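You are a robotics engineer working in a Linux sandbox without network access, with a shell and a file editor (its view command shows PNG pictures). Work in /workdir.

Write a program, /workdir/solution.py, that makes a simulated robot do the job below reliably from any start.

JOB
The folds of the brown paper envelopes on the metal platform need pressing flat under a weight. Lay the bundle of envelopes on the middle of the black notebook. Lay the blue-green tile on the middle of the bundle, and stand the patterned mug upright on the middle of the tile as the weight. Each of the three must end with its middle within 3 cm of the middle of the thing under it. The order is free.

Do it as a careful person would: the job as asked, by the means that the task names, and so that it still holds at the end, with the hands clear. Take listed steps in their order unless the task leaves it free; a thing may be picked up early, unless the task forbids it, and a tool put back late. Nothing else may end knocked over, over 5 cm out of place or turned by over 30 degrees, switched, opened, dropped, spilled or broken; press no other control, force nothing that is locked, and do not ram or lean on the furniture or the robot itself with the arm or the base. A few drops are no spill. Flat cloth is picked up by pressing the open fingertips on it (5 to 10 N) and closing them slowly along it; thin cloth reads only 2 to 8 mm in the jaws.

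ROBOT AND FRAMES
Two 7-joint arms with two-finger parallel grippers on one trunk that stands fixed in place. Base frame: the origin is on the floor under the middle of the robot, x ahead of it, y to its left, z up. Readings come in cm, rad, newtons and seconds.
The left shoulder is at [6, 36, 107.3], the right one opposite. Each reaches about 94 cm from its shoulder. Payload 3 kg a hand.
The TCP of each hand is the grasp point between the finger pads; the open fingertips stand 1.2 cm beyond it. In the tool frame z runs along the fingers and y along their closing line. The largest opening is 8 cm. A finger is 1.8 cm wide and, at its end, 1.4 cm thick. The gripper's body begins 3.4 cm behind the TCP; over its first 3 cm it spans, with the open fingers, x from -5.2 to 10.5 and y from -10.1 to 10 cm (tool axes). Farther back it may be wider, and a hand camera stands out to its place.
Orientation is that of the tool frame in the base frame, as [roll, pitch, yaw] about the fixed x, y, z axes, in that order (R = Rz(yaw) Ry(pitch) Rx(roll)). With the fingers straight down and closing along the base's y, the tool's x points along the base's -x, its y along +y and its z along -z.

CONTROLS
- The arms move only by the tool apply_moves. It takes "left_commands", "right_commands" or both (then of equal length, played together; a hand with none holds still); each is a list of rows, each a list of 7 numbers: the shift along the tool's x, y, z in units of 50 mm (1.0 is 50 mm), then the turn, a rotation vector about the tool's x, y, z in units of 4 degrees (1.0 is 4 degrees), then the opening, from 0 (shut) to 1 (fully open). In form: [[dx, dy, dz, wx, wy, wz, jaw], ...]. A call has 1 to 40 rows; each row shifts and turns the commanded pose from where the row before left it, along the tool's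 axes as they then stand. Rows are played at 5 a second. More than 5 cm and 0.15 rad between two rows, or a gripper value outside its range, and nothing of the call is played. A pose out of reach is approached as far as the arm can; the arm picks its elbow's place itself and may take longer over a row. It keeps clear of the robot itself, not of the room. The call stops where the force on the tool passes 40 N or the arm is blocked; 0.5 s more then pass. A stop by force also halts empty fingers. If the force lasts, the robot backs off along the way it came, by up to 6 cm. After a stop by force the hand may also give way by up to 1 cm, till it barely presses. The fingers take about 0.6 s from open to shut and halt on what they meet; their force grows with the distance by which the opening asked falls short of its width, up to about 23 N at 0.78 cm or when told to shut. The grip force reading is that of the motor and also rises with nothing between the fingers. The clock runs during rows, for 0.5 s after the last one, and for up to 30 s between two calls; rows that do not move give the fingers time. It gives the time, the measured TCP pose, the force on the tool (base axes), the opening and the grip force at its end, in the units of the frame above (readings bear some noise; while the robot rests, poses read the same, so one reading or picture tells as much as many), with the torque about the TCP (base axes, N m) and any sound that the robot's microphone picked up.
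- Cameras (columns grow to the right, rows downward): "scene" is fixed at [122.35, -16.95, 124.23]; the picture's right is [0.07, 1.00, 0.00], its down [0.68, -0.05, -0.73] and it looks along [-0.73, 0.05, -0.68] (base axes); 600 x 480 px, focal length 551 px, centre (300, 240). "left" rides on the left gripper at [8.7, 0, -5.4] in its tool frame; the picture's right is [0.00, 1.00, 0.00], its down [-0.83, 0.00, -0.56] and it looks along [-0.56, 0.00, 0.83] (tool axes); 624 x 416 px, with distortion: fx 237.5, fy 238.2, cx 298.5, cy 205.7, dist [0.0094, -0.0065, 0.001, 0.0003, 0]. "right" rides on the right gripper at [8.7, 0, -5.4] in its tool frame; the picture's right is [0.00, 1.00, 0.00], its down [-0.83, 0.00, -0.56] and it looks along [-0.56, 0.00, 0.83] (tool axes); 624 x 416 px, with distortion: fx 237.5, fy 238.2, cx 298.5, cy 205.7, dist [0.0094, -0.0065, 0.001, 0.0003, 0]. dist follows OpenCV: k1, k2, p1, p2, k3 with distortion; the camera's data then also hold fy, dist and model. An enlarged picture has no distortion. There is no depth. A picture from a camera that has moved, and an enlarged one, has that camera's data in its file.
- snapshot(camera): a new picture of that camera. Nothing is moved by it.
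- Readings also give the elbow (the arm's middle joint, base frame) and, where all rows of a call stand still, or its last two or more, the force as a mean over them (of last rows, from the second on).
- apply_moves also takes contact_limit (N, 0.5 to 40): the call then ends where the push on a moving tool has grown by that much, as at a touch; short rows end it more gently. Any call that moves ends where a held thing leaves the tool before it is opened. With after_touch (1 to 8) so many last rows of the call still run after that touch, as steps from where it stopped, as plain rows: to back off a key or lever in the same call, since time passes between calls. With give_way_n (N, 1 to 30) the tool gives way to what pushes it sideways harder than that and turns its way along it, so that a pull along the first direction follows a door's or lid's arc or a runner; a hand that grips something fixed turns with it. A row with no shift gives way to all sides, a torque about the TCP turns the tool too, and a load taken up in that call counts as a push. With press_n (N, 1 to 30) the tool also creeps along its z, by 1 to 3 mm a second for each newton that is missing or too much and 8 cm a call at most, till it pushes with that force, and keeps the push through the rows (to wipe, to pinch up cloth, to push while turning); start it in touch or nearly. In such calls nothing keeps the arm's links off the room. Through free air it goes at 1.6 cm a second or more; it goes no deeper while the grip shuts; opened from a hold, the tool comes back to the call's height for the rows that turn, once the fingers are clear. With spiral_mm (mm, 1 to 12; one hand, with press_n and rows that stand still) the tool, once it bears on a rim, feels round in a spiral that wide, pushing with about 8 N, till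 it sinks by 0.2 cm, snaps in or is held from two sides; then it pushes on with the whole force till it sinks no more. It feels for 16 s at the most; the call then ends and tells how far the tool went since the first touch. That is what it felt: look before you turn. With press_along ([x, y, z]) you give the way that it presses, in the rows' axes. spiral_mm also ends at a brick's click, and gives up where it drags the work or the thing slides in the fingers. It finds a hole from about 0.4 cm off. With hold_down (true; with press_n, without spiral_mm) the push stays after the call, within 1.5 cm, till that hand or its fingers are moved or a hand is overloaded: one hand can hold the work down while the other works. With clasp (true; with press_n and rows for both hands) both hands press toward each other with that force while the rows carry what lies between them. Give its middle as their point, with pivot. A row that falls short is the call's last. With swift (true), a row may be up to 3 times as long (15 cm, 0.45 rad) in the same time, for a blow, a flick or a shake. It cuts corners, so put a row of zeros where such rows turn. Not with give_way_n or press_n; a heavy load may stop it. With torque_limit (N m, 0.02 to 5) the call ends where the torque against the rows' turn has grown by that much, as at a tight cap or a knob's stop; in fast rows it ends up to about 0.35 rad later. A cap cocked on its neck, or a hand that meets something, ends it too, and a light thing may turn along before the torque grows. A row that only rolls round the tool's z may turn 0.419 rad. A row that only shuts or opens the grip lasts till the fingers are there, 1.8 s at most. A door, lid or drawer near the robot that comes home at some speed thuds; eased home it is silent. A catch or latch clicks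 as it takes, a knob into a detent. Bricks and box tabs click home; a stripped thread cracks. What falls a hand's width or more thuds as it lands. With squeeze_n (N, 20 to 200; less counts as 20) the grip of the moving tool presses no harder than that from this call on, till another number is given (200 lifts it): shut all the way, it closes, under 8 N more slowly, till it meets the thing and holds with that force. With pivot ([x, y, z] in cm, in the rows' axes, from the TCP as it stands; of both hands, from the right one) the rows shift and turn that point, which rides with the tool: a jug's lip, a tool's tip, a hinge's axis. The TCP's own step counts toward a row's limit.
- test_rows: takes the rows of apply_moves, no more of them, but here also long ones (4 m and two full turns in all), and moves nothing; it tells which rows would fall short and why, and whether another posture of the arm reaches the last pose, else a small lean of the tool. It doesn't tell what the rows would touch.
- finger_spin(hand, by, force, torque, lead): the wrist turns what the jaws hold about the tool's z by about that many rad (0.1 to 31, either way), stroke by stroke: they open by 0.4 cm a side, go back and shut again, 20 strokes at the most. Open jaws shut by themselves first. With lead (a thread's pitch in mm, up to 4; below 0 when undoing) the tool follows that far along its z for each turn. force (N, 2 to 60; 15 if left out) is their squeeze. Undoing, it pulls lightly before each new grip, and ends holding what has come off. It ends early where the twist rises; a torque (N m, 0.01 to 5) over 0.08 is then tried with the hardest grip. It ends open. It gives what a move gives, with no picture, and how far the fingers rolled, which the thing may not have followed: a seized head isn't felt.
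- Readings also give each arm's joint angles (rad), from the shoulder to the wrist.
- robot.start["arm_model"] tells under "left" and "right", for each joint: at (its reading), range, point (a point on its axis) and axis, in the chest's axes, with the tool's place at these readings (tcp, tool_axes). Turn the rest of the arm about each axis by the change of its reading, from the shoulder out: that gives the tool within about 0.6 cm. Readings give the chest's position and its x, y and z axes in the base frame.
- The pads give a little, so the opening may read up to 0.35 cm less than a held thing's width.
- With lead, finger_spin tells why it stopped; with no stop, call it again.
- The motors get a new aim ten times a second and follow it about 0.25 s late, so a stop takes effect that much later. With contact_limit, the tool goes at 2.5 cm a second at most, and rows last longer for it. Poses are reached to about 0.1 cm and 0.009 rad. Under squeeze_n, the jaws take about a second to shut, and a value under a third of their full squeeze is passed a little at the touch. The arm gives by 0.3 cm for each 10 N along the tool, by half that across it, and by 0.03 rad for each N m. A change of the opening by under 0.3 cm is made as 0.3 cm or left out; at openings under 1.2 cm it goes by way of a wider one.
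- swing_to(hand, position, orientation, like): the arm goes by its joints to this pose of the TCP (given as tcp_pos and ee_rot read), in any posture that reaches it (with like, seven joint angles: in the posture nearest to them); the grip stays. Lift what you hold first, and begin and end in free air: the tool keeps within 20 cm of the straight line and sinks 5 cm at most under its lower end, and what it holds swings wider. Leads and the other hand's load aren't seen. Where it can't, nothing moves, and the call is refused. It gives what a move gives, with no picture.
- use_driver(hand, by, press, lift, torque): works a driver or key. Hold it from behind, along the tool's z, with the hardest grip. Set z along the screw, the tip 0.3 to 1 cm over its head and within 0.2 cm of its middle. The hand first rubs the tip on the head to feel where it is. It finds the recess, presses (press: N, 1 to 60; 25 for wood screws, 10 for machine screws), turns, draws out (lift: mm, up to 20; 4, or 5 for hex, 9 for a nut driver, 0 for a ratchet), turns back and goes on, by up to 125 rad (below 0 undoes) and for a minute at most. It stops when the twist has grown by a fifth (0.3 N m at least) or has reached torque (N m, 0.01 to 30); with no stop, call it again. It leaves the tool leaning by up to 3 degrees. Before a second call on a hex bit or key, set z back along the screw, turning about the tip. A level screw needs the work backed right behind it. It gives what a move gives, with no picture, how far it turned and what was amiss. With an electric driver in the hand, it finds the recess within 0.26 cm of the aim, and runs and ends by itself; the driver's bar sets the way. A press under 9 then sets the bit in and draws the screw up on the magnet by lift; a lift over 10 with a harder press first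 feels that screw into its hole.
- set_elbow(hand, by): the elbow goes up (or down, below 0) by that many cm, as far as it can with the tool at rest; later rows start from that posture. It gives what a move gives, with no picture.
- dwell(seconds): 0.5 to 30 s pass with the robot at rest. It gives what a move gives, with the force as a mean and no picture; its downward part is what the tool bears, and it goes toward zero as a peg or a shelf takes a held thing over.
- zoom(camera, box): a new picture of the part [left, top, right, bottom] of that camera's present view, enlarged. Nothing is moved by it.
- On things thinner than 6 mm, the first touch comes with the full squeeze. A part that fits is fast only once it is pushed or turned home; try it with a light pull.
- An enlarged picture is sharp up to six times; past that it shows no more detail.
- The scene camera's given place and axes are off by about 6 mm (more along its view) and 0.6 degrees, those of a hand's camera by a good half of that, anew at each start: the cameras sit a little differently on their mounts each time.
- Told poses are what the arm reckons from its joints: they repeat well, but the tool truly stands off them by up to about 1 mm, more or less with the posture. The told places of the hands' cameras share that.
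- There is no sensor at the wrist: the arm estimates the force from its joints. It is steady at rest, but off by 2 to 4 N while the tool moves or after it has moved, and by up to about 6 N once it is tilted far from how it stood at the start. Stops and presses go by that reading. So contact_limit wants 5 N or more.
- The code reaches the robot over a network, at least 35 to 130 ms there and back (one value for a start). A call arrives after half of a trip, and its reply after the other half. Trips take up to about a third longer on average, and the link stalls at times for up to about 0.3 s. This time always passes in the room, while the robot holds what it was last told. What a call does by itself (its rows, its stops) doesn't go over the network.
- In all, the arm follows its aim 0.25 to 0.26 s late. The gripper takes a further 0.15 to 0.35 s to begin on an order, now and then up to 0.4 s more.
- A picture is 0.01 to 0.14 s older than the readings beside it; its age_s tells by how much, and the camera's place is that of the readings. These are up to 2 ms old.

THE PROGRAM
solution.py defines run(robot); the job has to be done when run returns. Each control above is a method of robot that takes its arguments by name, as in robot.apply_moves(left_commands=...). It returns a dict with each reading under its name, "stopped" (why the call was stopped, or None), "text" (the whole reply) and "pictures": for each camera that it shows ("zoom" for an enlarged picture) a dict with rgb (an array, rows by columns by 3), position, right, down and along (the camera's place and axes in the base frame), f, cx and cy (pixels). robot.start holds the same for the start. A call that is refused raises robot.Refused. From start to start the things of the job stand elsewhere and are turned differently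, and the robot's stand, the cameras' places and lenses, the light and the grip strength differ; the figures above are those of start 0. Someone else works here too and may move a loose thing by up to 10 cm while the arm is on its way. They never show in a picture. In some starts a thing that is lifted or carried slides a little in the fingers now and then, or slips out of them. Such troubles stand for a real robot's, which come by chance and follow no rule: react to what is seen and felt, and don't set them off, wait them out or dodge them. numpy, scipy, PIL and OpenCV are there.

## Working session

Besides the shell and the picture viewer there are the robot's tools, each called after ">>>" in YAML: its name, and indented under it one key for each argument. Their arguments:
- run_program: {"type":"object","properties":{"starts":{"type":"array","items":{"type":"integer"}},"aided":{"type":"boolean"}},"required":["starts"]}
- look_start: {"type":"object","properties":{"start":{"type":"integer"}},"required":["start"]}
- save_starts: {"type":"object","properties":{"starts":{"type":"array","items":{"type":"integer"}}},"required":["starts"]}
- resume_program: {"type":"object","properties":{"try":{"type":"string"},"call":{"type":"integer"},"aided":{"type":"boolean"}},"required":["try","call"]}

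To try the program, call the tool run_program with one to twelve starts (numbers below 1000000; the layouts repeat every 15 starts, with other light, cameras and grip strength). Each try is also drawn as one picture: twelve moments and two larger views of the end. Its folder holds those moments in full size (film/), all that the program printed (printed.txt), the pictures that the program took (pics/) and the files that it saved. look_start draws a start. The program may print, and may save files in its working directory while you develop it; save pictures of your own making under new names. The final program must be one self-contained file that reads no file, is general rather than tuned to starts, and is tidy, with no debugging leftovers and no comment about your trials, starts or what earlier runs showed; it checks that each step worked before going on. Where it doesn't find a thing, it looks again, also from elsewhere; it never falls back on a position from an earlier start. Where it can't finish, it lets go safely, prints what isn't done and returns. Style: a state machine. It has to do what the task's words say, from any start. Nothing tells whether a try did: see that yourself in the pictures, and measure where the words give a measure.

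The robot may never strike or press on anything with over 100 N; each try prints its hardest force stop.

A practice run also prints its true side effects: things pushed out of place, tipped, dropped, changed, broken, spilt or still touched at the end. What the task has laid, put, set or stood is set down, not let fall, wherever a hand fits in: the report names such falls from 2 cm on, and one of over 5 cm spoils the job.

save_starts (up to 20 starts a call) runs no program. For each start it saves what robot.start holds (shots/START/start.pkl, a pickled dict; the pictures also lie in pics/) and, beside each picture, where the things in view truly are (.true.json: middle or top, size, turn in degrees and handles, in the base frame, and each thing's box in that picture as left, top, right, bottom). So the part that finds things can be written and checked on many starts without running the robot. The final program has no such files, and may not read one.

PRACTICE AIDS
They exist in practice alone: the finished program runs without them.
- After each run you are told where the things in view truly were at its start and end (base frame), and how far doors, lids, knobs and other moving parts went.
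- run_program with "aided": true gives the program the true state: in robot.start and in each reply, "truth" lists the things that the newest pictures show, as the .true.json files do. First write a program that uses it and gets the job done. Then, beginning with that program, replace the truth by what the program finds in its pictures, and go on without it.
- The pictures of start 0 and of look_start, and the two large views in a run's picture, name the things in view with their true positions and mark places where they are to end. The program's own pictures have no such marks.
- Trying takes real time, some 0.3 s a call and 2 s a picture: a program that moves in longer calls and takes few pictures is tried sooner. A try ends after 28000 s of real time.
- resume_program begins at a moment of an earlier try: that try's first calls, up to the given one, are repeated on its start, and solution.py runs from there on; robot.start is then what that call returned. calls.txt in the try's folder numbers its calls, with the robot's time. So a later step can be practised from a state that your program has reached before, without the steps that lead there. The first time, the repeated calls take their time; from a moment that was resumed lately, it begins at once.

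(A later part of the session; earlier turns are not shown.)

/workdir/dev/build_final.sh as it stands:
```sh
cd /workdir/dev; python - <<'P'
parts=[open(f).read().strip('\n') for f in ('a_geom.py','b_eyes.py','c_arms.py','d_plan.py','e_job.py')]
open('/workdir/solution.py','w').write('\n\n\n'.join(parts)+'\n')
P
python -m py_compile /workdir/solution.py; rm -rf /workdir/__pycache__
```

```bash
cd /workdir && cp dev/final_v2.py solution.py; for r in $(ls -d runs/* | tail -6); do echo "== $r"; awk '/approach mug/{f=1} f' $r/trace.txt | grep -v "look" | cut -c1-150; done | head -190
```

```text
== runs/056_start1008
[choose] t=256 cpu=0.2 -> approach mug ('left',) carry goal(49.6 9.8 60.2 y126 t0) score 7.6 (34.1 19.4 64.4 y35 t7)
[approach] t=269 cpu=0.8 -> withdraw
[withdraw] t=273 cpu=0.0 -> survey
[survey] t=279 cpu=0.5 -> find_handle
[find_handle] t=294 cpu=0.2 -> choose
[choose] t=294 cpu=0.3 -> approach mug ('left',) carry goal(49.6 9.8 60.2 y126 t0) score 7.6 (40.8 17.3 64.4 y40 t7)
[approach] t=304 cpu=0.9 -> grip
      l [40.67, 17.55, 69.16] F[-0.8, 1.2, 0.6] w3.23   
      l [40.73, 17.3, 69.04] F[-0.8, 0.5, 0.1] w3.23   
      l [40.56, 17.43, 64.24] F[-0.1, 1.2, 0.3] w3.23   
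      l [40.57, 17.47, 64.24] F[-0.5, 1.9, 2.6] w0.43   
[grip] t=316 cpu=0.0 -> carry
      l [40.55, 17.49, 66.98] F[-1.8, 0.2, -2.9] w0.43   
    sag 5.551115123125783e-17 
      l [42.75, 15.33, 66.98] F[-0.7, -0.5, -3.4] w0.43   
    sag 5.551115123125783e-17 
      l [44.95, 13.21, 69.03] F[-0.7, 0.5, -3.2] w0.43   
    sag 5.551115123125783e-17 
      l [47.16, 11.09, 69.11] F[-0.6, 0.8, -3.8] w0.43   
    sag 5.551115123125783e-17 
      l [49.34, 8.99, 69.03] F[-1.4, 0.7, -3.4] w0.43   
    sag 0.10000000000000003 
      l [51.52, 6.85, 69.09] F[-0.9, -0.4, -3.5] w0.43   
    sag 5.551115123125783e-17 
[carry] t=327 cpu=1.1 -> set_down
      l [51.6, 6.83, 67.72] F[-1.4, 1.6, -3.3] w0.43  stopped in row 13 (left hand): TOUCH 
[set_down] t=330 cpu=0.0 -> release
[release] t=332 cpu=0.0 -> withdraw
[withdraw] t=336 cpu=0.0 -> survey
[survey] t=342 cpu=0.5 -> choose
[choose] t=342 cpu=0.0 -> finish
== runs/056_start1014
[choose] t=141 cpu=0.3 -> approach mug ('left',) carry goal(44.8 3.5 60.3 y125 t0) score 7.6 (32.4 13.7 64.4 y35 t7)
[approach] t=155 cpu=1.0 -> grip
      l [31.96, 13.68, 69.17] F[1.6, -0.3, -0.1] w3.22   
      l [31.95, 13.64, 69.03] F[1.1, 0.1, -0.1] w3.22   
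      l [31.99, 13.5, 64.31] F[1.4, -0.3, 0.0] w3.22   
      l [31.99, 13.52, 64.3] F[1.0, 1.0, 0.2] w0.50   
[grip] t=166 cpu=0.0 -> carry
      l [32.04, 13.57, 65.68] F[1.0, -1.4, -4.1] w0.50   
    sag 5.551115123125783e-17 
      l [34.55, 11.38, 65.73] F[0.7, -0.9, -3.7] w0.50   
    sag 0.10000000000000003 
      l [36.99, 9.12, 67.07] F[1.2, -0.5, -3.6] w0.50   
    sag 5.551115123125783e-17 
      l [39.64, 7.03, 68.47] F[0.9, -0.7, -4.5] w0.50   
    sag 0.10000000000000003 
      l [42.05, 4.82, 69.23] F[0.0, -1.4, -4.0] w0.50   
    sag 0.10000000000000003 
      l [44.64, 2.65, 69.28] F[1.6, -1.5, -2.7] w0.50   
    sag 0.10000000000000003 
      l [47.09, 0.54, 69.25] F[1.2, -1.2, -3.3] w0.50   
    sag 0.10000000000000003 
[carry] t=177 cpu=1.3 -> set_down
      l [47.2, 0.43, 67.81] F[0.6, -0.3, -2.7] w0.50  stopped in row 14 (left hand): TOUCH 
[set_down] t=181 cpu=0.0 -> release
[release] t=183 cpu=0.0 -> withdraw
[withdraw] t=186 cpu=0.0 -> survey
[survey] t=192 cpu=0.5 -> choose
[choose] t=192 cpu=0.0 -> finish
== runs/056_start2001
[choose] t=142 cpu=0.2 -> approach mug ('left',) carry goal(50.2 1.8 60.3 y121 t0) score 7.6 (37.9 13.2 64.4 y35 t7)
[approach] t=156 cpu=0.9 -> grip
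      l [38.11, 13.59, 69.28] F[1.3, -0.7, 0.7] w3.17   
      l [38.2, 13.62, 68.99] F[0.7, -1.5, 1.4] w3.17   
      l [38.26, 13.51, 64.32] F[1.3, -0.6, -1.1] w3.17   
      l [38.25, 13.51, 64.31] F[0.2, 0.1, -0.1] w0.59   
[grip] t=166 cpu=0.0 -> carry
      l [38.27, 13.52, 65.69] F[-0.2, -1.6, -2.7] w0.59   
    sag 0.10000000000000003 
      l [40.56, 10.98, 65.97] F[0.8, 0.1, -4.4] w0.59   
    sag 0.10000000000000003 
      l [42.89, 8.52, 66.92] F[1.0, 0.1, -3.2] w0.59   
    sag 0.10000000000000003 
      l [45.27, 6.02, 68.43] F[0.6, -2.1, -3.4] w0.59   
    sag 0.10000000000000003 
      l [47.55, 3.5, 69.18] F[0.1, -1.5, -3.8] w0.59   
    sag 0.10000000000000003 
      l [49.84, 0.98, 69.14] F[0.7, 0.1, -2.4] w0.59   
    sag 0.10000000000000003 
      l [52.14, -1.48, 69.06] F[1.5, -0.4, -4.0] w0.59   
    sag 0.10000000000000003 
[carry] t=178 cpu=1.3 -> set_down
      l [52.22, -1.57, 67.82] F[-0.5, 0.3, -1.2] w0.59  stopped in row 12 (left hand): TOUCH 
[set_down] t=181 cpu=0.0 -> release
[release] t=183 cpu=0.0 -> withdraw
[withdraw] t=187 cpu=0.0 -> survey
[survey] t=193 cpu=0.5 -> choose
[choose] t=193 cpu=0.0 -> finish
== runs/056_start2011
[choose] t=210 cpu=0.2 -> approach mug ('left',) carry goal(47.4 9.1 60.3 y132 t0) score 7.6 (39.3 19.7 64.4 y35 t7)
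[approach] t=223 cpu=0.9 -> grip
      l [38.58, 19.38, 69.19] F[1.5, 1.1, 1.9] w3.15   
      l [38.61, 19.28, 69.09] F[1.9, 1.6, 1.0] w3.15   
      l [38.67, 19.12, 64.57] F[0.4, 1.2, 0.5] w3.15   
      l [38.68, 19.13, 64.6] F[0.9, 1.6, 1.8] w0.49   
[grip] t=234 cpu=0.0 -> carry
      l [38.68, 19.13, 65.98] F[0.8, 0.9, -2.7] w0.49   
    sag 5.551115123125783e-17 
      l [41.0, 16.54, 67.6] F[1.4, 1.9, -3.1] w0.49   
    sag 0.10000000000000003 
      l [43.14, 13.95, 69.52] F[0.0, 0.7, -2.1] w0.49   
    sag 5.551115123125783e-17 
      l [45.43, 11.37, 69.46] F[0.5, 1.9, -3.4] w0.49   
    sag 5.551115123125783e-17 
      l [47.63, 8.76, 69.47] F[1.5, 0.7, -2.2] w0.49   
    sag -0.09999999999999998 
      l [49.97, 6.24, 69.36] F[0.9, -0.6, -3.5] w0.42   
    sag 0.10000000000000003 {OFF 0.2 0.5 -0.0 y-12 t-1}
[carry] t=244 cpu=1.1 -> set_down
      l [50.04, 6.17, 68.11] F[-0.1, -0.7, -1.9] w0.42  stopped in row 13 (left hand): TOUCH 
[set_down] t=248 cpu=0.0 -> release
[release] t=250 cpu=0.0 -> withdraw
[withdraw] t=254 cpu=0.0 -> survey
[survey] t=259 cpu=0.5 -> find_handle
[find_handle] t=275 cpu=0.3 -> choose
[choose] t=275 cpu=0.0 -> finish
== runs/056_start385216
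[choose] t=202 cpu=0.3 -> approach mug ('right',) carry goal(46.8 6.9 60.3 y122 t0) score 7.6 (39.1 19.1 64.4 y-145 t7)
[approach] t=214 cpu=0.8 -> grip
      r [39.11, 19.52, 69.2] F[-2.1, -0.5, -0.1] w3.22   
      r [39.05, 19.52, 69.07] F[-2.9, 1.0, 1.5] w3.22   
      r [39.11, 19.43, 64.39] F[-1.1, -0.5, -1.2] w3.22   
      r [39.1, 19.42, 64.35] F[-2.1, -0.4, -1.1] w0.58   
[grip] t=225 cpu=0.0 -> carry
      r [39.09, 19.42, 65.81] F[-1.4, 0.0, -5.4] w0.58   
    sag 5.551115123125783e-17 
      r [40.68, 16.83, 67.1] F[-3.8, 0.6, -4.5] w0.58   
    sag 5.551115123125783e-17 
      r [42.3, 14.24, 67.78] F[-1.4, 1.0, -4.7] w0.58   
    sag 5.551115123125783e-17 
      r [43.96, 11.55, 69.21] F[-2.7, 0.9, -4.8] w0.58   
    sag -0.09999999999999998 
      r [45.55, 8.97, 69.29] F[-2.5, 1.0, -5.2] w0.58   
    sag 5.551115123125783e-17 
      r [47.24, 6.27, 69.24] F[-2.0, 0.0, -3.8] w0.58   
    sag 5.551115123125783e-17 
      r [48.75, 3.59, 69.29] F[-2.2, 1.7, -4.6] w0.58   
    sag 0.10000000000000003 
[carry] t=237 cpu=1.3 -> set_down
      r [48.88, 3.58, 67.86] F[-1.7, 0.6, -2.4] w0.58  stopped in row 12 (right hand): TOUCH 
[set_down] t=240 cpu=0.0 -> release
[release] t=242 cpu=0.0 -> withdraw
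[withdraw] t=245 cpu=0.0 -> survey
[survey] t=250 cpu=0.5 -> choose
[choose] t=250 cpu=0.0 -> finish
== runs/056_start977654
[choose] t=140 cpu=0.2 -> approach mug ('left',) carry goal(44.6 4.9 60.3 y131 t0) score 7.6 (33.6 11.5 64.5 y35 t7)
[approach] t=153 cpu=1.0 -> grip
      l [33.26, 11.32, 69.2] F[-1.2, -0.9, -1.9] w3.23   
      l [33.33, 11.28, 69.13] F[-2.2, -0.1, -2.0] w3.23   
      l [33.33, 11.14, 64.25] F[0.4, -0.5, -1.8] w3.23   
      l [33.34, 11.16, 64.24] F[-1.0, -0.3, -2.8] w0.53   
[grip] t=164 cpu=0.0 -> carry
      l [33.35, 11.09, 65.7] F[-1.9, 1.5, -3.6] w0.51   
    sag 5.551115123125783e-17 
      l [36.13, 9.28, 68.65] F[-0.7, -1.0, -4.8] w0.48   
    sag 0.10000000000000003 
      l [38.9, 7.47, 69.15] F[-0.7, -0.9, -2.6] w0.48   
    sag 0.10000000000000003 
      l [41.62, 5.62, 69.18] F[-2.2, -2.3, -5.1] w0.48   
    sag 0.10000000000000003 
      l [44.32, 3.83, 69.18] F[-2.5, -1.1, -5.5] w0.48   
    sag 0.10000000000000003 
      l [47.04, 2.07, 69.13] F[-0.3, 0.4, -5.3] w0.48   
    sag 0.10000000000000003 
[carry] t=174 cpu=1.1 -> set_down
      l [47.12, 2.0, 67.84] F[-1.0, -0.2, -2.1] w0.48  stopped in row 11 (left hand): TOUCH 
[set_down] t=177 cpu=0.0 -> release
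[release] t=179 cpu=0.0 -> withdraw
[withdraw] t=183 cpu=0.0 -> survey
[survey] t=188 cpu=0.5 -> choose
[choose] t=188 cpu=0.0 -> finish
```

```bash
cd /workdir && md5sum solution.py dev/final_v2.py; for s in 2011 1008; do echo "== $s"; awk '/approach bundle.*carry/{f=1} /approach tile/{f=0} f' runs/056_start$s/trace.txt | grep -v "look" | cut -c1-190 | head -48; done; for s in 2001 385216 977654 1014; do echo "== $s"; grep " | r " runs/056_start$s/trace.txt | cut -c1-170 | sed -n 3,7p; done
```

```text
e96634f4497c4d7783fedde28e1b6292  solution.py
e96634f4497c4d7783fedde28e1b6292  dev/final_v2.py
== 2011
[choose] t=82 cpu=0.1 -> approach bundle ('left', 'right') carry goal(46.6 8.7 58.1 y25 t0) score 7.4 (62.7 0.9 58.4 y89 t8) (54.4 -22.0 58.4 y-91 t8)
[approach] t=92 cpu=1.1 -> grip
      l [62.67, 1.74, 60.42] F[-0.1, 0.7, 3.0] w3.04 | r [54.58, -23.12, 60.55] F[0.2, -1.3, -1.3] w2.94 sq 0.9 span 26.14  
      l [62.67, 1.75, 60.32] F[0.3, 0.4, 3.4] w3.04 | r [54.53, -23.09, 60.3] F[0.8, -1.1, -0.2] w2.94 sq 0.6 span 26.14  
      l [62.64, 1.73, 58.37] F[1.1, 0.0, 0.9] w3.04 | r [54.55, -23.11, 58.36] F[0.1, -0.5, -0.4] w2.94 sq 0.4 span 26.12  
      l [62.63, 0.93, 58.38] F[1.1, 0.1, -0.4] w3.04 | r [54.53, -22.32, 58.33] F[0.7, -0.3, -0.9] w2.94 sq 0.3 span 24.62  
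      l [62.72, 0.72, 58.39] F[7.4, 9.3, 0.2] w3.11 | r [54.64, -21.96, 58.24] F[-4.8, -10.4, 1.6] w3.04 sq 11.3 span 24.08  
[grip] t=100 cpu=0.0 -> carry
      l [62.71, 0.76, 60.99] F[0.9, 0.1, 0.7] w2.03 | r [54.64, -22.11, 60.84] F[-0.9, -1.5, -0.3] w2.97 sq 1.1 span 24.25 stopped in row 6 (right hand): the held thing left the tool 
      l [62.48, -0.03, 61.03] F[1.3, 0.4, -0.1] w3.04 | r [54.96, -21.29, 60.84] F[1.0, -1.7, -0.7] w2.97 sq 1.0 span 22.55  
[carry] t=104 cpu=0.0 -> set_down
[set_down] t=104 cpu=0.0 -> release
[release] t=105 cpu=0.0 -> withdraw
[withdraw] t=110 cpu=0.0 -> survey
[survey] t=114 cpu=0.5 -> choose
[choose] t=114 cpu=0.1 -> approach bundle ('left', 'right') carry goal(46.6 8.7 58.1 y25 t0) score 7.1 (62.8 0.9 58.5 y88 t16) (54.1 -22.1 58.5 y-92 t16)
[approach] t=124 cpu=1.2 -> grip
      l [62.91, 1.8, 60.49] F[-0.2, -0.5, 2.7] w3.04 | r [54.22, -23.22, 60.51] F[0.1, 0.1, 0.7] w2.97 sq -0.3 span 26.49  
      l [62.94, 1.65, 60.45] F[-0.2, -0.7, 2.1] w3.04 | r [54.28, -23.35, 60.42] F[0.0, 0.1, -1.3] w2.97 sq -0.4 span 26.46  
      l [62.95, 1.68, 58.55] F[-0.1, 0.9, 1.0] w3.04 | r [54.29, -23.23, 58.43] F[-0.8, -0.6, 0.0] w2.97 sq 0.8 span 26.37  
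      l [62.88, 0.94, 58.57] F[0.0, 1.0, 1.3] w3.04 | r [54.34, -22.38, 58.44] F[0.6, -0.7, -0.1] w2.97 sq 0.7 span 24.83  
      l [63.01, 0.88, 58.6] F[5.2, 12.5, 2.8] w2.42 | r [54.4, -22.28, 58.41] F[-4.9, -12.2, 3.0] w2.87 sq 13.3 span 24.71  
[grip] t=133 cpu=0.0 -> carry
      l [62.97, 0.77, 61.16] F[6.3, 7.9, -0.2] w3.04 | r [54.4, -22.2, 61.08] F[-5.3, -9.9, -1.6] w2.97 sq 10.4 span 24.52  
      l [60.9, 5.23, 61.24] F[6.2, 8.3, 0.8] w3.04 | r [50.45, -16.91, 60.98] F[-5.7, -9.0, -0.7] w2.97 sq 10.4 span 24.48  
      l [58.75, 9.72, 61.3] F[6.6, 8.0, 0.0] w3.04 | r [46.59, -11.5, 61.03] F[-4.6, -7.7, -1.5] w2.97 sq 9.6 span 24.46  
      l [56.52, 14.06, 61.34] F[7.3, 7.8, 1.3] w3.04 | r [42.75, -6.12, 61.07] F[-5.5, -7.8, -1.8] w2.97 sq 10.1 span 24.43  
      l [54.34, 18.41, 61.34] F[8.9, 5.8, 0.2] w3.04 | r [38.97, -0.6, 61.06] F[-6.7, -7.0, -0.9] w2.97 sq 9.9 span 24.45  
[carry] t=144 cpu=1.3 -> set_down
      l [54.36, 18.32, 59.88] F[1.4, -0.6, 1.7] w2.97 | r [38.95, -0.51, 59.66] F[0.4, 0.6, 0.6] w3.60 sq -0.1 span 24.33 stopped in row 13 (right hand): TOUCH 
[set_down] t=147 cpu=0.0 -> release
[release] t=148 cpu=0.0 -> withdraw
[withdraw] t=153 cpu=0.0 -> survey
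[survey] t=158 cpu=0.5 -> choose
== 1008
[choose] t=53 cpu=0.1 -> approach bundle ('left', 'right') carry goal(49.3 9.9 58.0 y47 t0) score 7.4 (66.2 6.0 58.3 y90 t8) (58.4 -17.0 58.3 y-90 t8)
[approach] t=63 cpu=1.2 -> grip
      l [66.72, 6.82, 60.5] F[-0.6, 0.9, 0.9] w2.97 | r [58.56, -18.07, 60.42] F[0.5, 0.9, -0.5] w3.04 sq -0.2 span 26.19  
      l [66.77, 6.78, 60.24] F[-0.5, 1.8, 0.6] w2.97 | r [58.47, -18.01, 60.22] F[0.7, 3.0, -0.8] w3.04 sq -0.8 span 26.14  
      l [66.74, 6.75, 58.18] F[-0.7, -0.3, 0.4] w2.97 | r [58.51, -18.02, 58.38] F[-1.2, 1.1, 1.0] w3.04 sq -0.6 span 26.10  
      l [66.77, 5.88, 58.23] F[-0.3, -0.1, 0.0] w2.97 | r [58.47, -17.21, 58.33] F[0.0, 1.4, 0.4] w3.04 sq -0.8 span 24.54  
      l [66.85, 5.78, 58.25] F[5.4, 11.0, -0.1] w3.04 | r [58.58, -16.95, 58.35] F[-5.7, -10.9, 1.5] w3.10 sq 12.2 span 24.19  
[grip] t=71 cpu=0.0 -> carry
      l [66.79, 5.85, 60.94] F[5.1, 11.7, -0.1] w3.04 | r [58.54, -16.98, 60.82] F[-5.6, -12.0, -0.6] w3.14 sq 13.0 span 24.28  
      l [66.43, 6.6, 60.91] F[-0.4, 0.5, 0.9] w2.97 | r [58.12, -16.61, 60.8] F[-1.0, 1.3, -0.3] w2.94 sq -0.3 span 24.65 stopped in row 3 (right hand): the held thing left the tool 
      l [66.02, 5.24, 60.96] F[0.3, 1.9, 0.1] w2.97 | r [58.57, -15.46, 60.86] F[-0.1, 0.7, -0.2] w2.97 sq 0.6 span 22.00  
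[carry] t=77 cpu=0.3 -> set_down
[set_down] t=77 cpu=0.0 -> release
[release] t=78 cpu=0.0 -> withdraw
[withdraw] t=82 cpu=0.0 -> survey
[survey] t=87 cpu=0.5 -> choose
[choose] t=87 cpu=0.1 -> approach bundle ('left', 'right') carry goal(49.3 9.8 58.0 y47 t0) score 7.4 (66.3 6.4 58.3 y88 t8) (57.7 -16.3 58.3 y-92 t8)
[approach] t=98 cpu=1.1 -> grip
      l [66.7, 7.13, 60.37] F[0.8, 0.2, 0.5] w2.97 | r [57.78, -17.47, 60.35] F[-0.1, 0.9, -1.5] w2.97 sq -0.2 span 26.17  
      l [66.86, 7.08, 60.21] F[-0.7, -0.3, 1.5] w2.97 | r [57.78, -17.5, 60.23] F[-0.6, 0.8, -0.6] w2.97 sq -0.5 span 26.20  
      l [66.74, 7.09, 58.43] F[0.2, -0.7, 1.3] w2.97 | r [57.82, -17.49, 58.21] F[0.0, 0.6, 0.2] w2.97 sq -0.6 span 26.15  
      l [66.72, 6.35, 58.36] F[-0.5, -0.5, 0.3] w2.97 | r [57.86, -16.66, 58.25] F[-0.5, 1.8, 0.1] w2.97 sq -1.1 span 24.66  
      l [66.86, 6.25, 58.4] F[6.1, 11.1, -0.8] w2.51 | r [57.87, -16.51, 58.2] F[-7.7, -11.2, 2.5] w3.07 sq 12.9 span 24.47  
[grip] t=107 cpu=0.0 -> carry
      l [66.85, 6.18, 61.15] F[5.0, 10.5, -0.6] w3.04 | r [57.83, -16.42, 60.71] F[-5.4, -9.8, -2.0] w3.04 sq 11.4 span 24.34  
      l [62.22, 11.3, 61.21] F[5.7, 9.8, 0.1] w3.04 | r [53.82, -11.5, 60.69] F[-4.9, -9.8, -0.9] w3.04 sq 11.0 span 24.30  
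      l [57.61, 16.41, 61.1] F[4.2, 9.6, -0.7] w3.04 | r [49.78, -6.6, 60.72] F[-4.5, -7.6, -0.5] w3.04 sq 9.5 span 24.31  
      l [52.98, 21.56, 61.09] F[3.4, 10.5, -0.4] w3.04 | r [45.86, -1.66, 60.73] F[-4.8, -9.4, 1.0] w3.04 sq 10.7 span 24.29  
[carry] t=116 cpu=0.9 -> set_down
      l [53.07, 21.54, 59.68] F[-0.6, 1.6, 1.0] w2.97 | r [45.87, -1.72, 59.41] F[-0.5, -1.1, -0.9] w3.00 sq 1.3 span 24.35 stopped in row 13 (right hand): TOUCH 
[set_down] t=119 cpu=0.0 -> release
[release] t=120 cpu=0.0 -> withdraw
[withdraw] t=125 cpu=0.0 -> survey
[survey] t=129 cpu=0.5 -> choose
== 2001
      l [66.94, 3.29, 58.25] F[-0.2, 0.2, -0.2] w3.02 | r [59.23, -21.71, 58.41] F[1.5, -1.6, 2.1] w3.01 sq 0.6 span 26.16  
      l [66.94, 2.49, 58.29] F[-1.2, -1.2, 2.3] w3.02 | r [59.26, -20.92, 58.43] F[2.3, -1.6, 0.0] w3.01 sq -0.4 span 24.64  
      l [67.06, 2.25, 58.31] F[5.4, 8.0, 2.0] w3.14 | r [59.36, -20.64, 58.35] F[-4.0, -11.5, 2.8] w3.14 sq 10.7 span 24.15  
      l [66.96, 2.22, 60.97] F[6.0, 8.3, -0.3] w3.15 | r [59.22, -20.63, 60.92] F[-3.0, -11.1, -1.7] w3.12 sq 10.6 span 24.13  
      l [62.78, 6.1, 60.97] F[7.0, 6.7, 0.2] w3.14 | r [54.6, -16.61, 60.91] F[-4.5, -10.3, -1.2] w3.12 sq 9.9 span 24.14  
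== 385216
      l [61.73, -3.3, 58.27] F[0.5, 1.2, 1.9] w2.96 | r [54.12, -28.35, 58.51] F[-1.5, -0.5, -0.5] w3.04 sq 1.1 span 26.18  
      l [61.72, -4.08, 58.26] F[1.1, 1.9, 1.3] w2.96 | r [54.11, -27.6, 58.52] F[-1.8, -0.8, -0.4] w3.04 sq 1.7 span 24.72  
      l [61.8, -4.26, 58.25] F[4.7, 9.7, 2.3] w3.02 | r [54.25, -27.29, 58.44] F[-6.3, -8.3, 0.0] w3.07 sq 10.3 span 24.24  
      l [61.82, -4.25, 60.99] F[5.8, 11.2, -0.3] w3.02 | r [54.2, -27.21, 61.13] F[-6.0, -9.9, -4.3] w3.10 sq 11.9 span 24.19  
      l [59.88, 1.31, 60.92] F[5.7, 8.4, -0.9] w3.02 | r [50.32, -20.94, 61.11] F[-6.8, -9.2, -1.7] w3.10 sq 10.5 span 24.22  
== 977654
      l [66.12, 7.14, 58.33] F[-0.1, 0.5, 0.2] w3.03 | r [58.43, -17.89, 58.43] F[0.4, 0.3, 1.0] w3.04 sq 0.0 span 26.18  
      l [66.13, 6.39, 58.3] F[-2.1, 0.2, -2.3] w3.03 | r [58.39, -17.09, 58.45] F[-1.1, -0.7, 0.7] w3.04 sq 0.3 span 24.72  
      l [66.16, 6.13, 58.34] F[3.2, 9.4, -2.1] w3.13 | r [58.47, -16.71, 58.37] F[-5.2, -9.9, 2.9] w3.15 sq 10.5 span 24.10  
      l [66.14, 6.13, 60.97] F[2.8, 8.5, -1.6] w3.15 | r [58.45, -16.67, 60.97] F[-5.8, -10.1, 0.2] w3.15 sq 10.2 span 24.06  
      l [61.77, 8.75, 61.06] F[3.2, 9.4, -1.4] w3.15 | r [53.69, -13.93, 60.89] F[-6.3, -10.6, -0.5] w3.16 sq 11.0 span 24.08  
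== 1014
      l [64.25, 4.15, 58.3] F[2.1, -1.4, 0.5] w3.01 | r [56.46, -20.78, 58.42] F[-0.8, 0.3, 0.0] w2.94 sq -0.4 span 26.12  
      l [64.25, 3.41, 58.3] F[1.7, 0.2, 0.4] w3.01 | r [56.47, -19.96, 58.33] F[-1.1, -1.3, -1.0] w2.94 sq 1.2 span 24.63  
      l [64.27, 3.11, 58.25] F[5.1, 7.6, 1.3] w3.07 | r [56.49, -19.78, 58.32] F[-5.9, -8.0, -0.2] w3.01 sq 9.2 span 24.18  
      l [64.31, 3.1, 60.91] F[6.2, 8.0, 0.6] w3.07 | r [56.38, -19.67, 60.91] F[-6.0, -9.9, -0.8] w3.01 sq 10.5 span 24.11  
      l [58.88, 7.39, 61.03] F[5.4, 8.3, 0.5] w3.07 | r [51.08, -15.44, 60.91] F[-4.5, -9.7, -1.3] w3.01 sq 10.1 span 24.13  
```

```bash
cd /workdir && ls dev && bash dev/build_final.sh && cp solution.py dev/final_v3.py && md5sum solution.py dev/final_v2.py && wc -l solution.py && diff dev/final_v2.py solution.py
```

```text
a_geom.py
b_aided.py
b_eyes.py
bak1
bak2
build_aided.sh
build_debug.sh
build_final.sh
build_inject.sh
c_arms.py
c_arms_v1.txt
calls_map.py
cams.py
d_plan.py
ds.py
e1.py
e2.py
e3.py
e4.py
e5.py
e6.py
e7.py
e8.py
e_job.py
e_job_v1.txt
ev0.py
ev1.py
ev2.py
ev3.py
ev4.py
ev5.py
ev6.py
ev7.py
ev8.py
ev9.py
evlib.py
exp_reclasp.py
final_v1.py
final_v2.py
fk.py
lib0.py
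mc.py
mc2.py
moves.py
pics.py
plan0.py
plan1.py
plan2.py
print_only.py
rep2.py
rep3.py
rep4.py
rep5.py
replay.py
segs.py
show.py
showh.py
slip0.py
slip1.py
summ.sh
tilt0.py
v1.py
v2.py
v3.py
v4.py
v5.py
vz.py
y_inject.py
z_debug.py
22fd5f5c938b847286be01d900655860  solution.py
e96634f4497c4d7783fedde28e1b6292  dev/final_v2.py
1477 solution.py
108a109,113
> def top_of(name, place):
>     """The height of a flat thing's highest corner."""
>     return carry_points(place, corners(name, SIZE[name][2]))[:, 2].max()
> 
> 
821,822c826,827
< CORNER_OPENING, CORNER_GAP = 3.0, 0.7
< MUG_OPENING, MUG_GRIP_DEPTH, MUG_LEAN = 3.2, 2.3, np.radians(6.5)
---
> CORNER_OPENING, CORNER_GAP, CORNER_HEIGHT = 3.0, 0.7, 0.25
> MUG_OPENING, MUG_GRIP_DEPTH, MUG_LEAN = 3.2, 2.9, np.radians(6.5)
823a829
> RAMP_MARGIN = 1.0  # how far before a flat thing's edge the mug has risen to its full clearance
841c847
<     """One thing to be carried at `carry_z` from its place to a goal, or slid there if that is 0."""
---
>     """One thing to be carried to a goal, no higher than `carry_z`, or slid there if that is 0."""
867c873
<     for corner, rise, lean in itertools.product(corners(BUNDLE, TIP_CLEARANCE), (0, 0.35), np.radians([8, 16])):
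---
>     for corner, rise, lean in itertools.product(corners(BUNDLE, CORNER_HEIGHT), (0, 0.25), np.radians([8, 16])):
908a915,924
> def low_pass(place, things, platform_z):
>     """The pose in which the mug passes over a place: just clear of what is there, so that it cannot fall far."""
>     level = pose((*place[:2, 3], platform_z), yaw=yaw_of(place))
>     points, rise = carry_points(level, body_points(MUG)), 0.0
>     for name in STACK[:-1]:
>         distance = box_distance(local_points(things[name], points), *np.array(SIZE[name][:2]) / 2)
>         rise = max(rise, np.max(top_of(name, things[name]) - points[:, 2] - np.maximum(distance - RAMP_MARGIN, 0)))
>     return shifted(level, (rise + CARRY_CLEARANCE) * UP)
> 
> 
982,983c998
<         flats = [carry_points(place, corners(other, SIZE[other][2]))[:, 2].max()
<                  for other, place in self.others.items() if other != MUG]
---
>         flats = [top_of(other, place) for other, place in self.others.items() if other != MUG]
1053c1068
< LEG = {BUNDLE: 7.0, TILE: 10.0, MUG: 6.0}  # how far a thing is carried between two checks
---
> LEG = {BUNDLE: 7.0, TILE: 10.0, MUG: 3.5}  # how far a thing is carried between two checks
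1194,1200c1209,1213
<         if plan.name == MUG:
<             if arms.lower(self.open_poses()) > 0.5:
<                 return self.withdraw
<         else:
<             rise = arms.lower(self.open_poses(), 0.4)
<             if rise > 0.35:
<                 return self.withdraw
---
>         # The tile is so thin that the fingertips feel for the surface beside it.
>         rise = arms.lower(self.open_poses(), 0.4 if plan.name == TILE else 0.0)
>         if rise > (0.5 if plan.name == MUG else 0.35):
>             return self.withdraw
>         if plan.name == TILE:
1201a1215,1216
>         elif arms.readings["stopped"]:
>             arms.go(self.open_poses(rise + 0.2), CAREFUL)
1216c1231
<             over_goal = plan.raised(plan.goal)
---
>             over_here, over_goal = self.over(self.load), self.over(plan.goal)
1218,1219c1233,1234
<             if self.load[2, 3] < plan.carry_z - 0.1:
<                 went = self.move_load(plan.raised(self.load), CAREFUL)
---
>             if self.load[2, 3] < over_here[2, 3] - 0.1:
>                 went = self.move_load(over_here, CAREFUL)
1221c1236
<                 went = self.move_load(blend(self.load, over_goal, 1 / np.ceil(way / LEG[plan.name])), 1.0)
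---
>                 went = self.move_load(self.over(blend(self.load, over_goal, 1 / np.ceil(way / LEG[plan.name]))), 1.0)
1423a1439,1444
> 
>     def over(self, place):
>         """The pose in which the load is carried over a place."""
>         if self.plan.name == MUG:
>             return low_pass(place, self.eyes.things, self.eyes.platform[2, 3])
>         return self.plan.raised(place)
```

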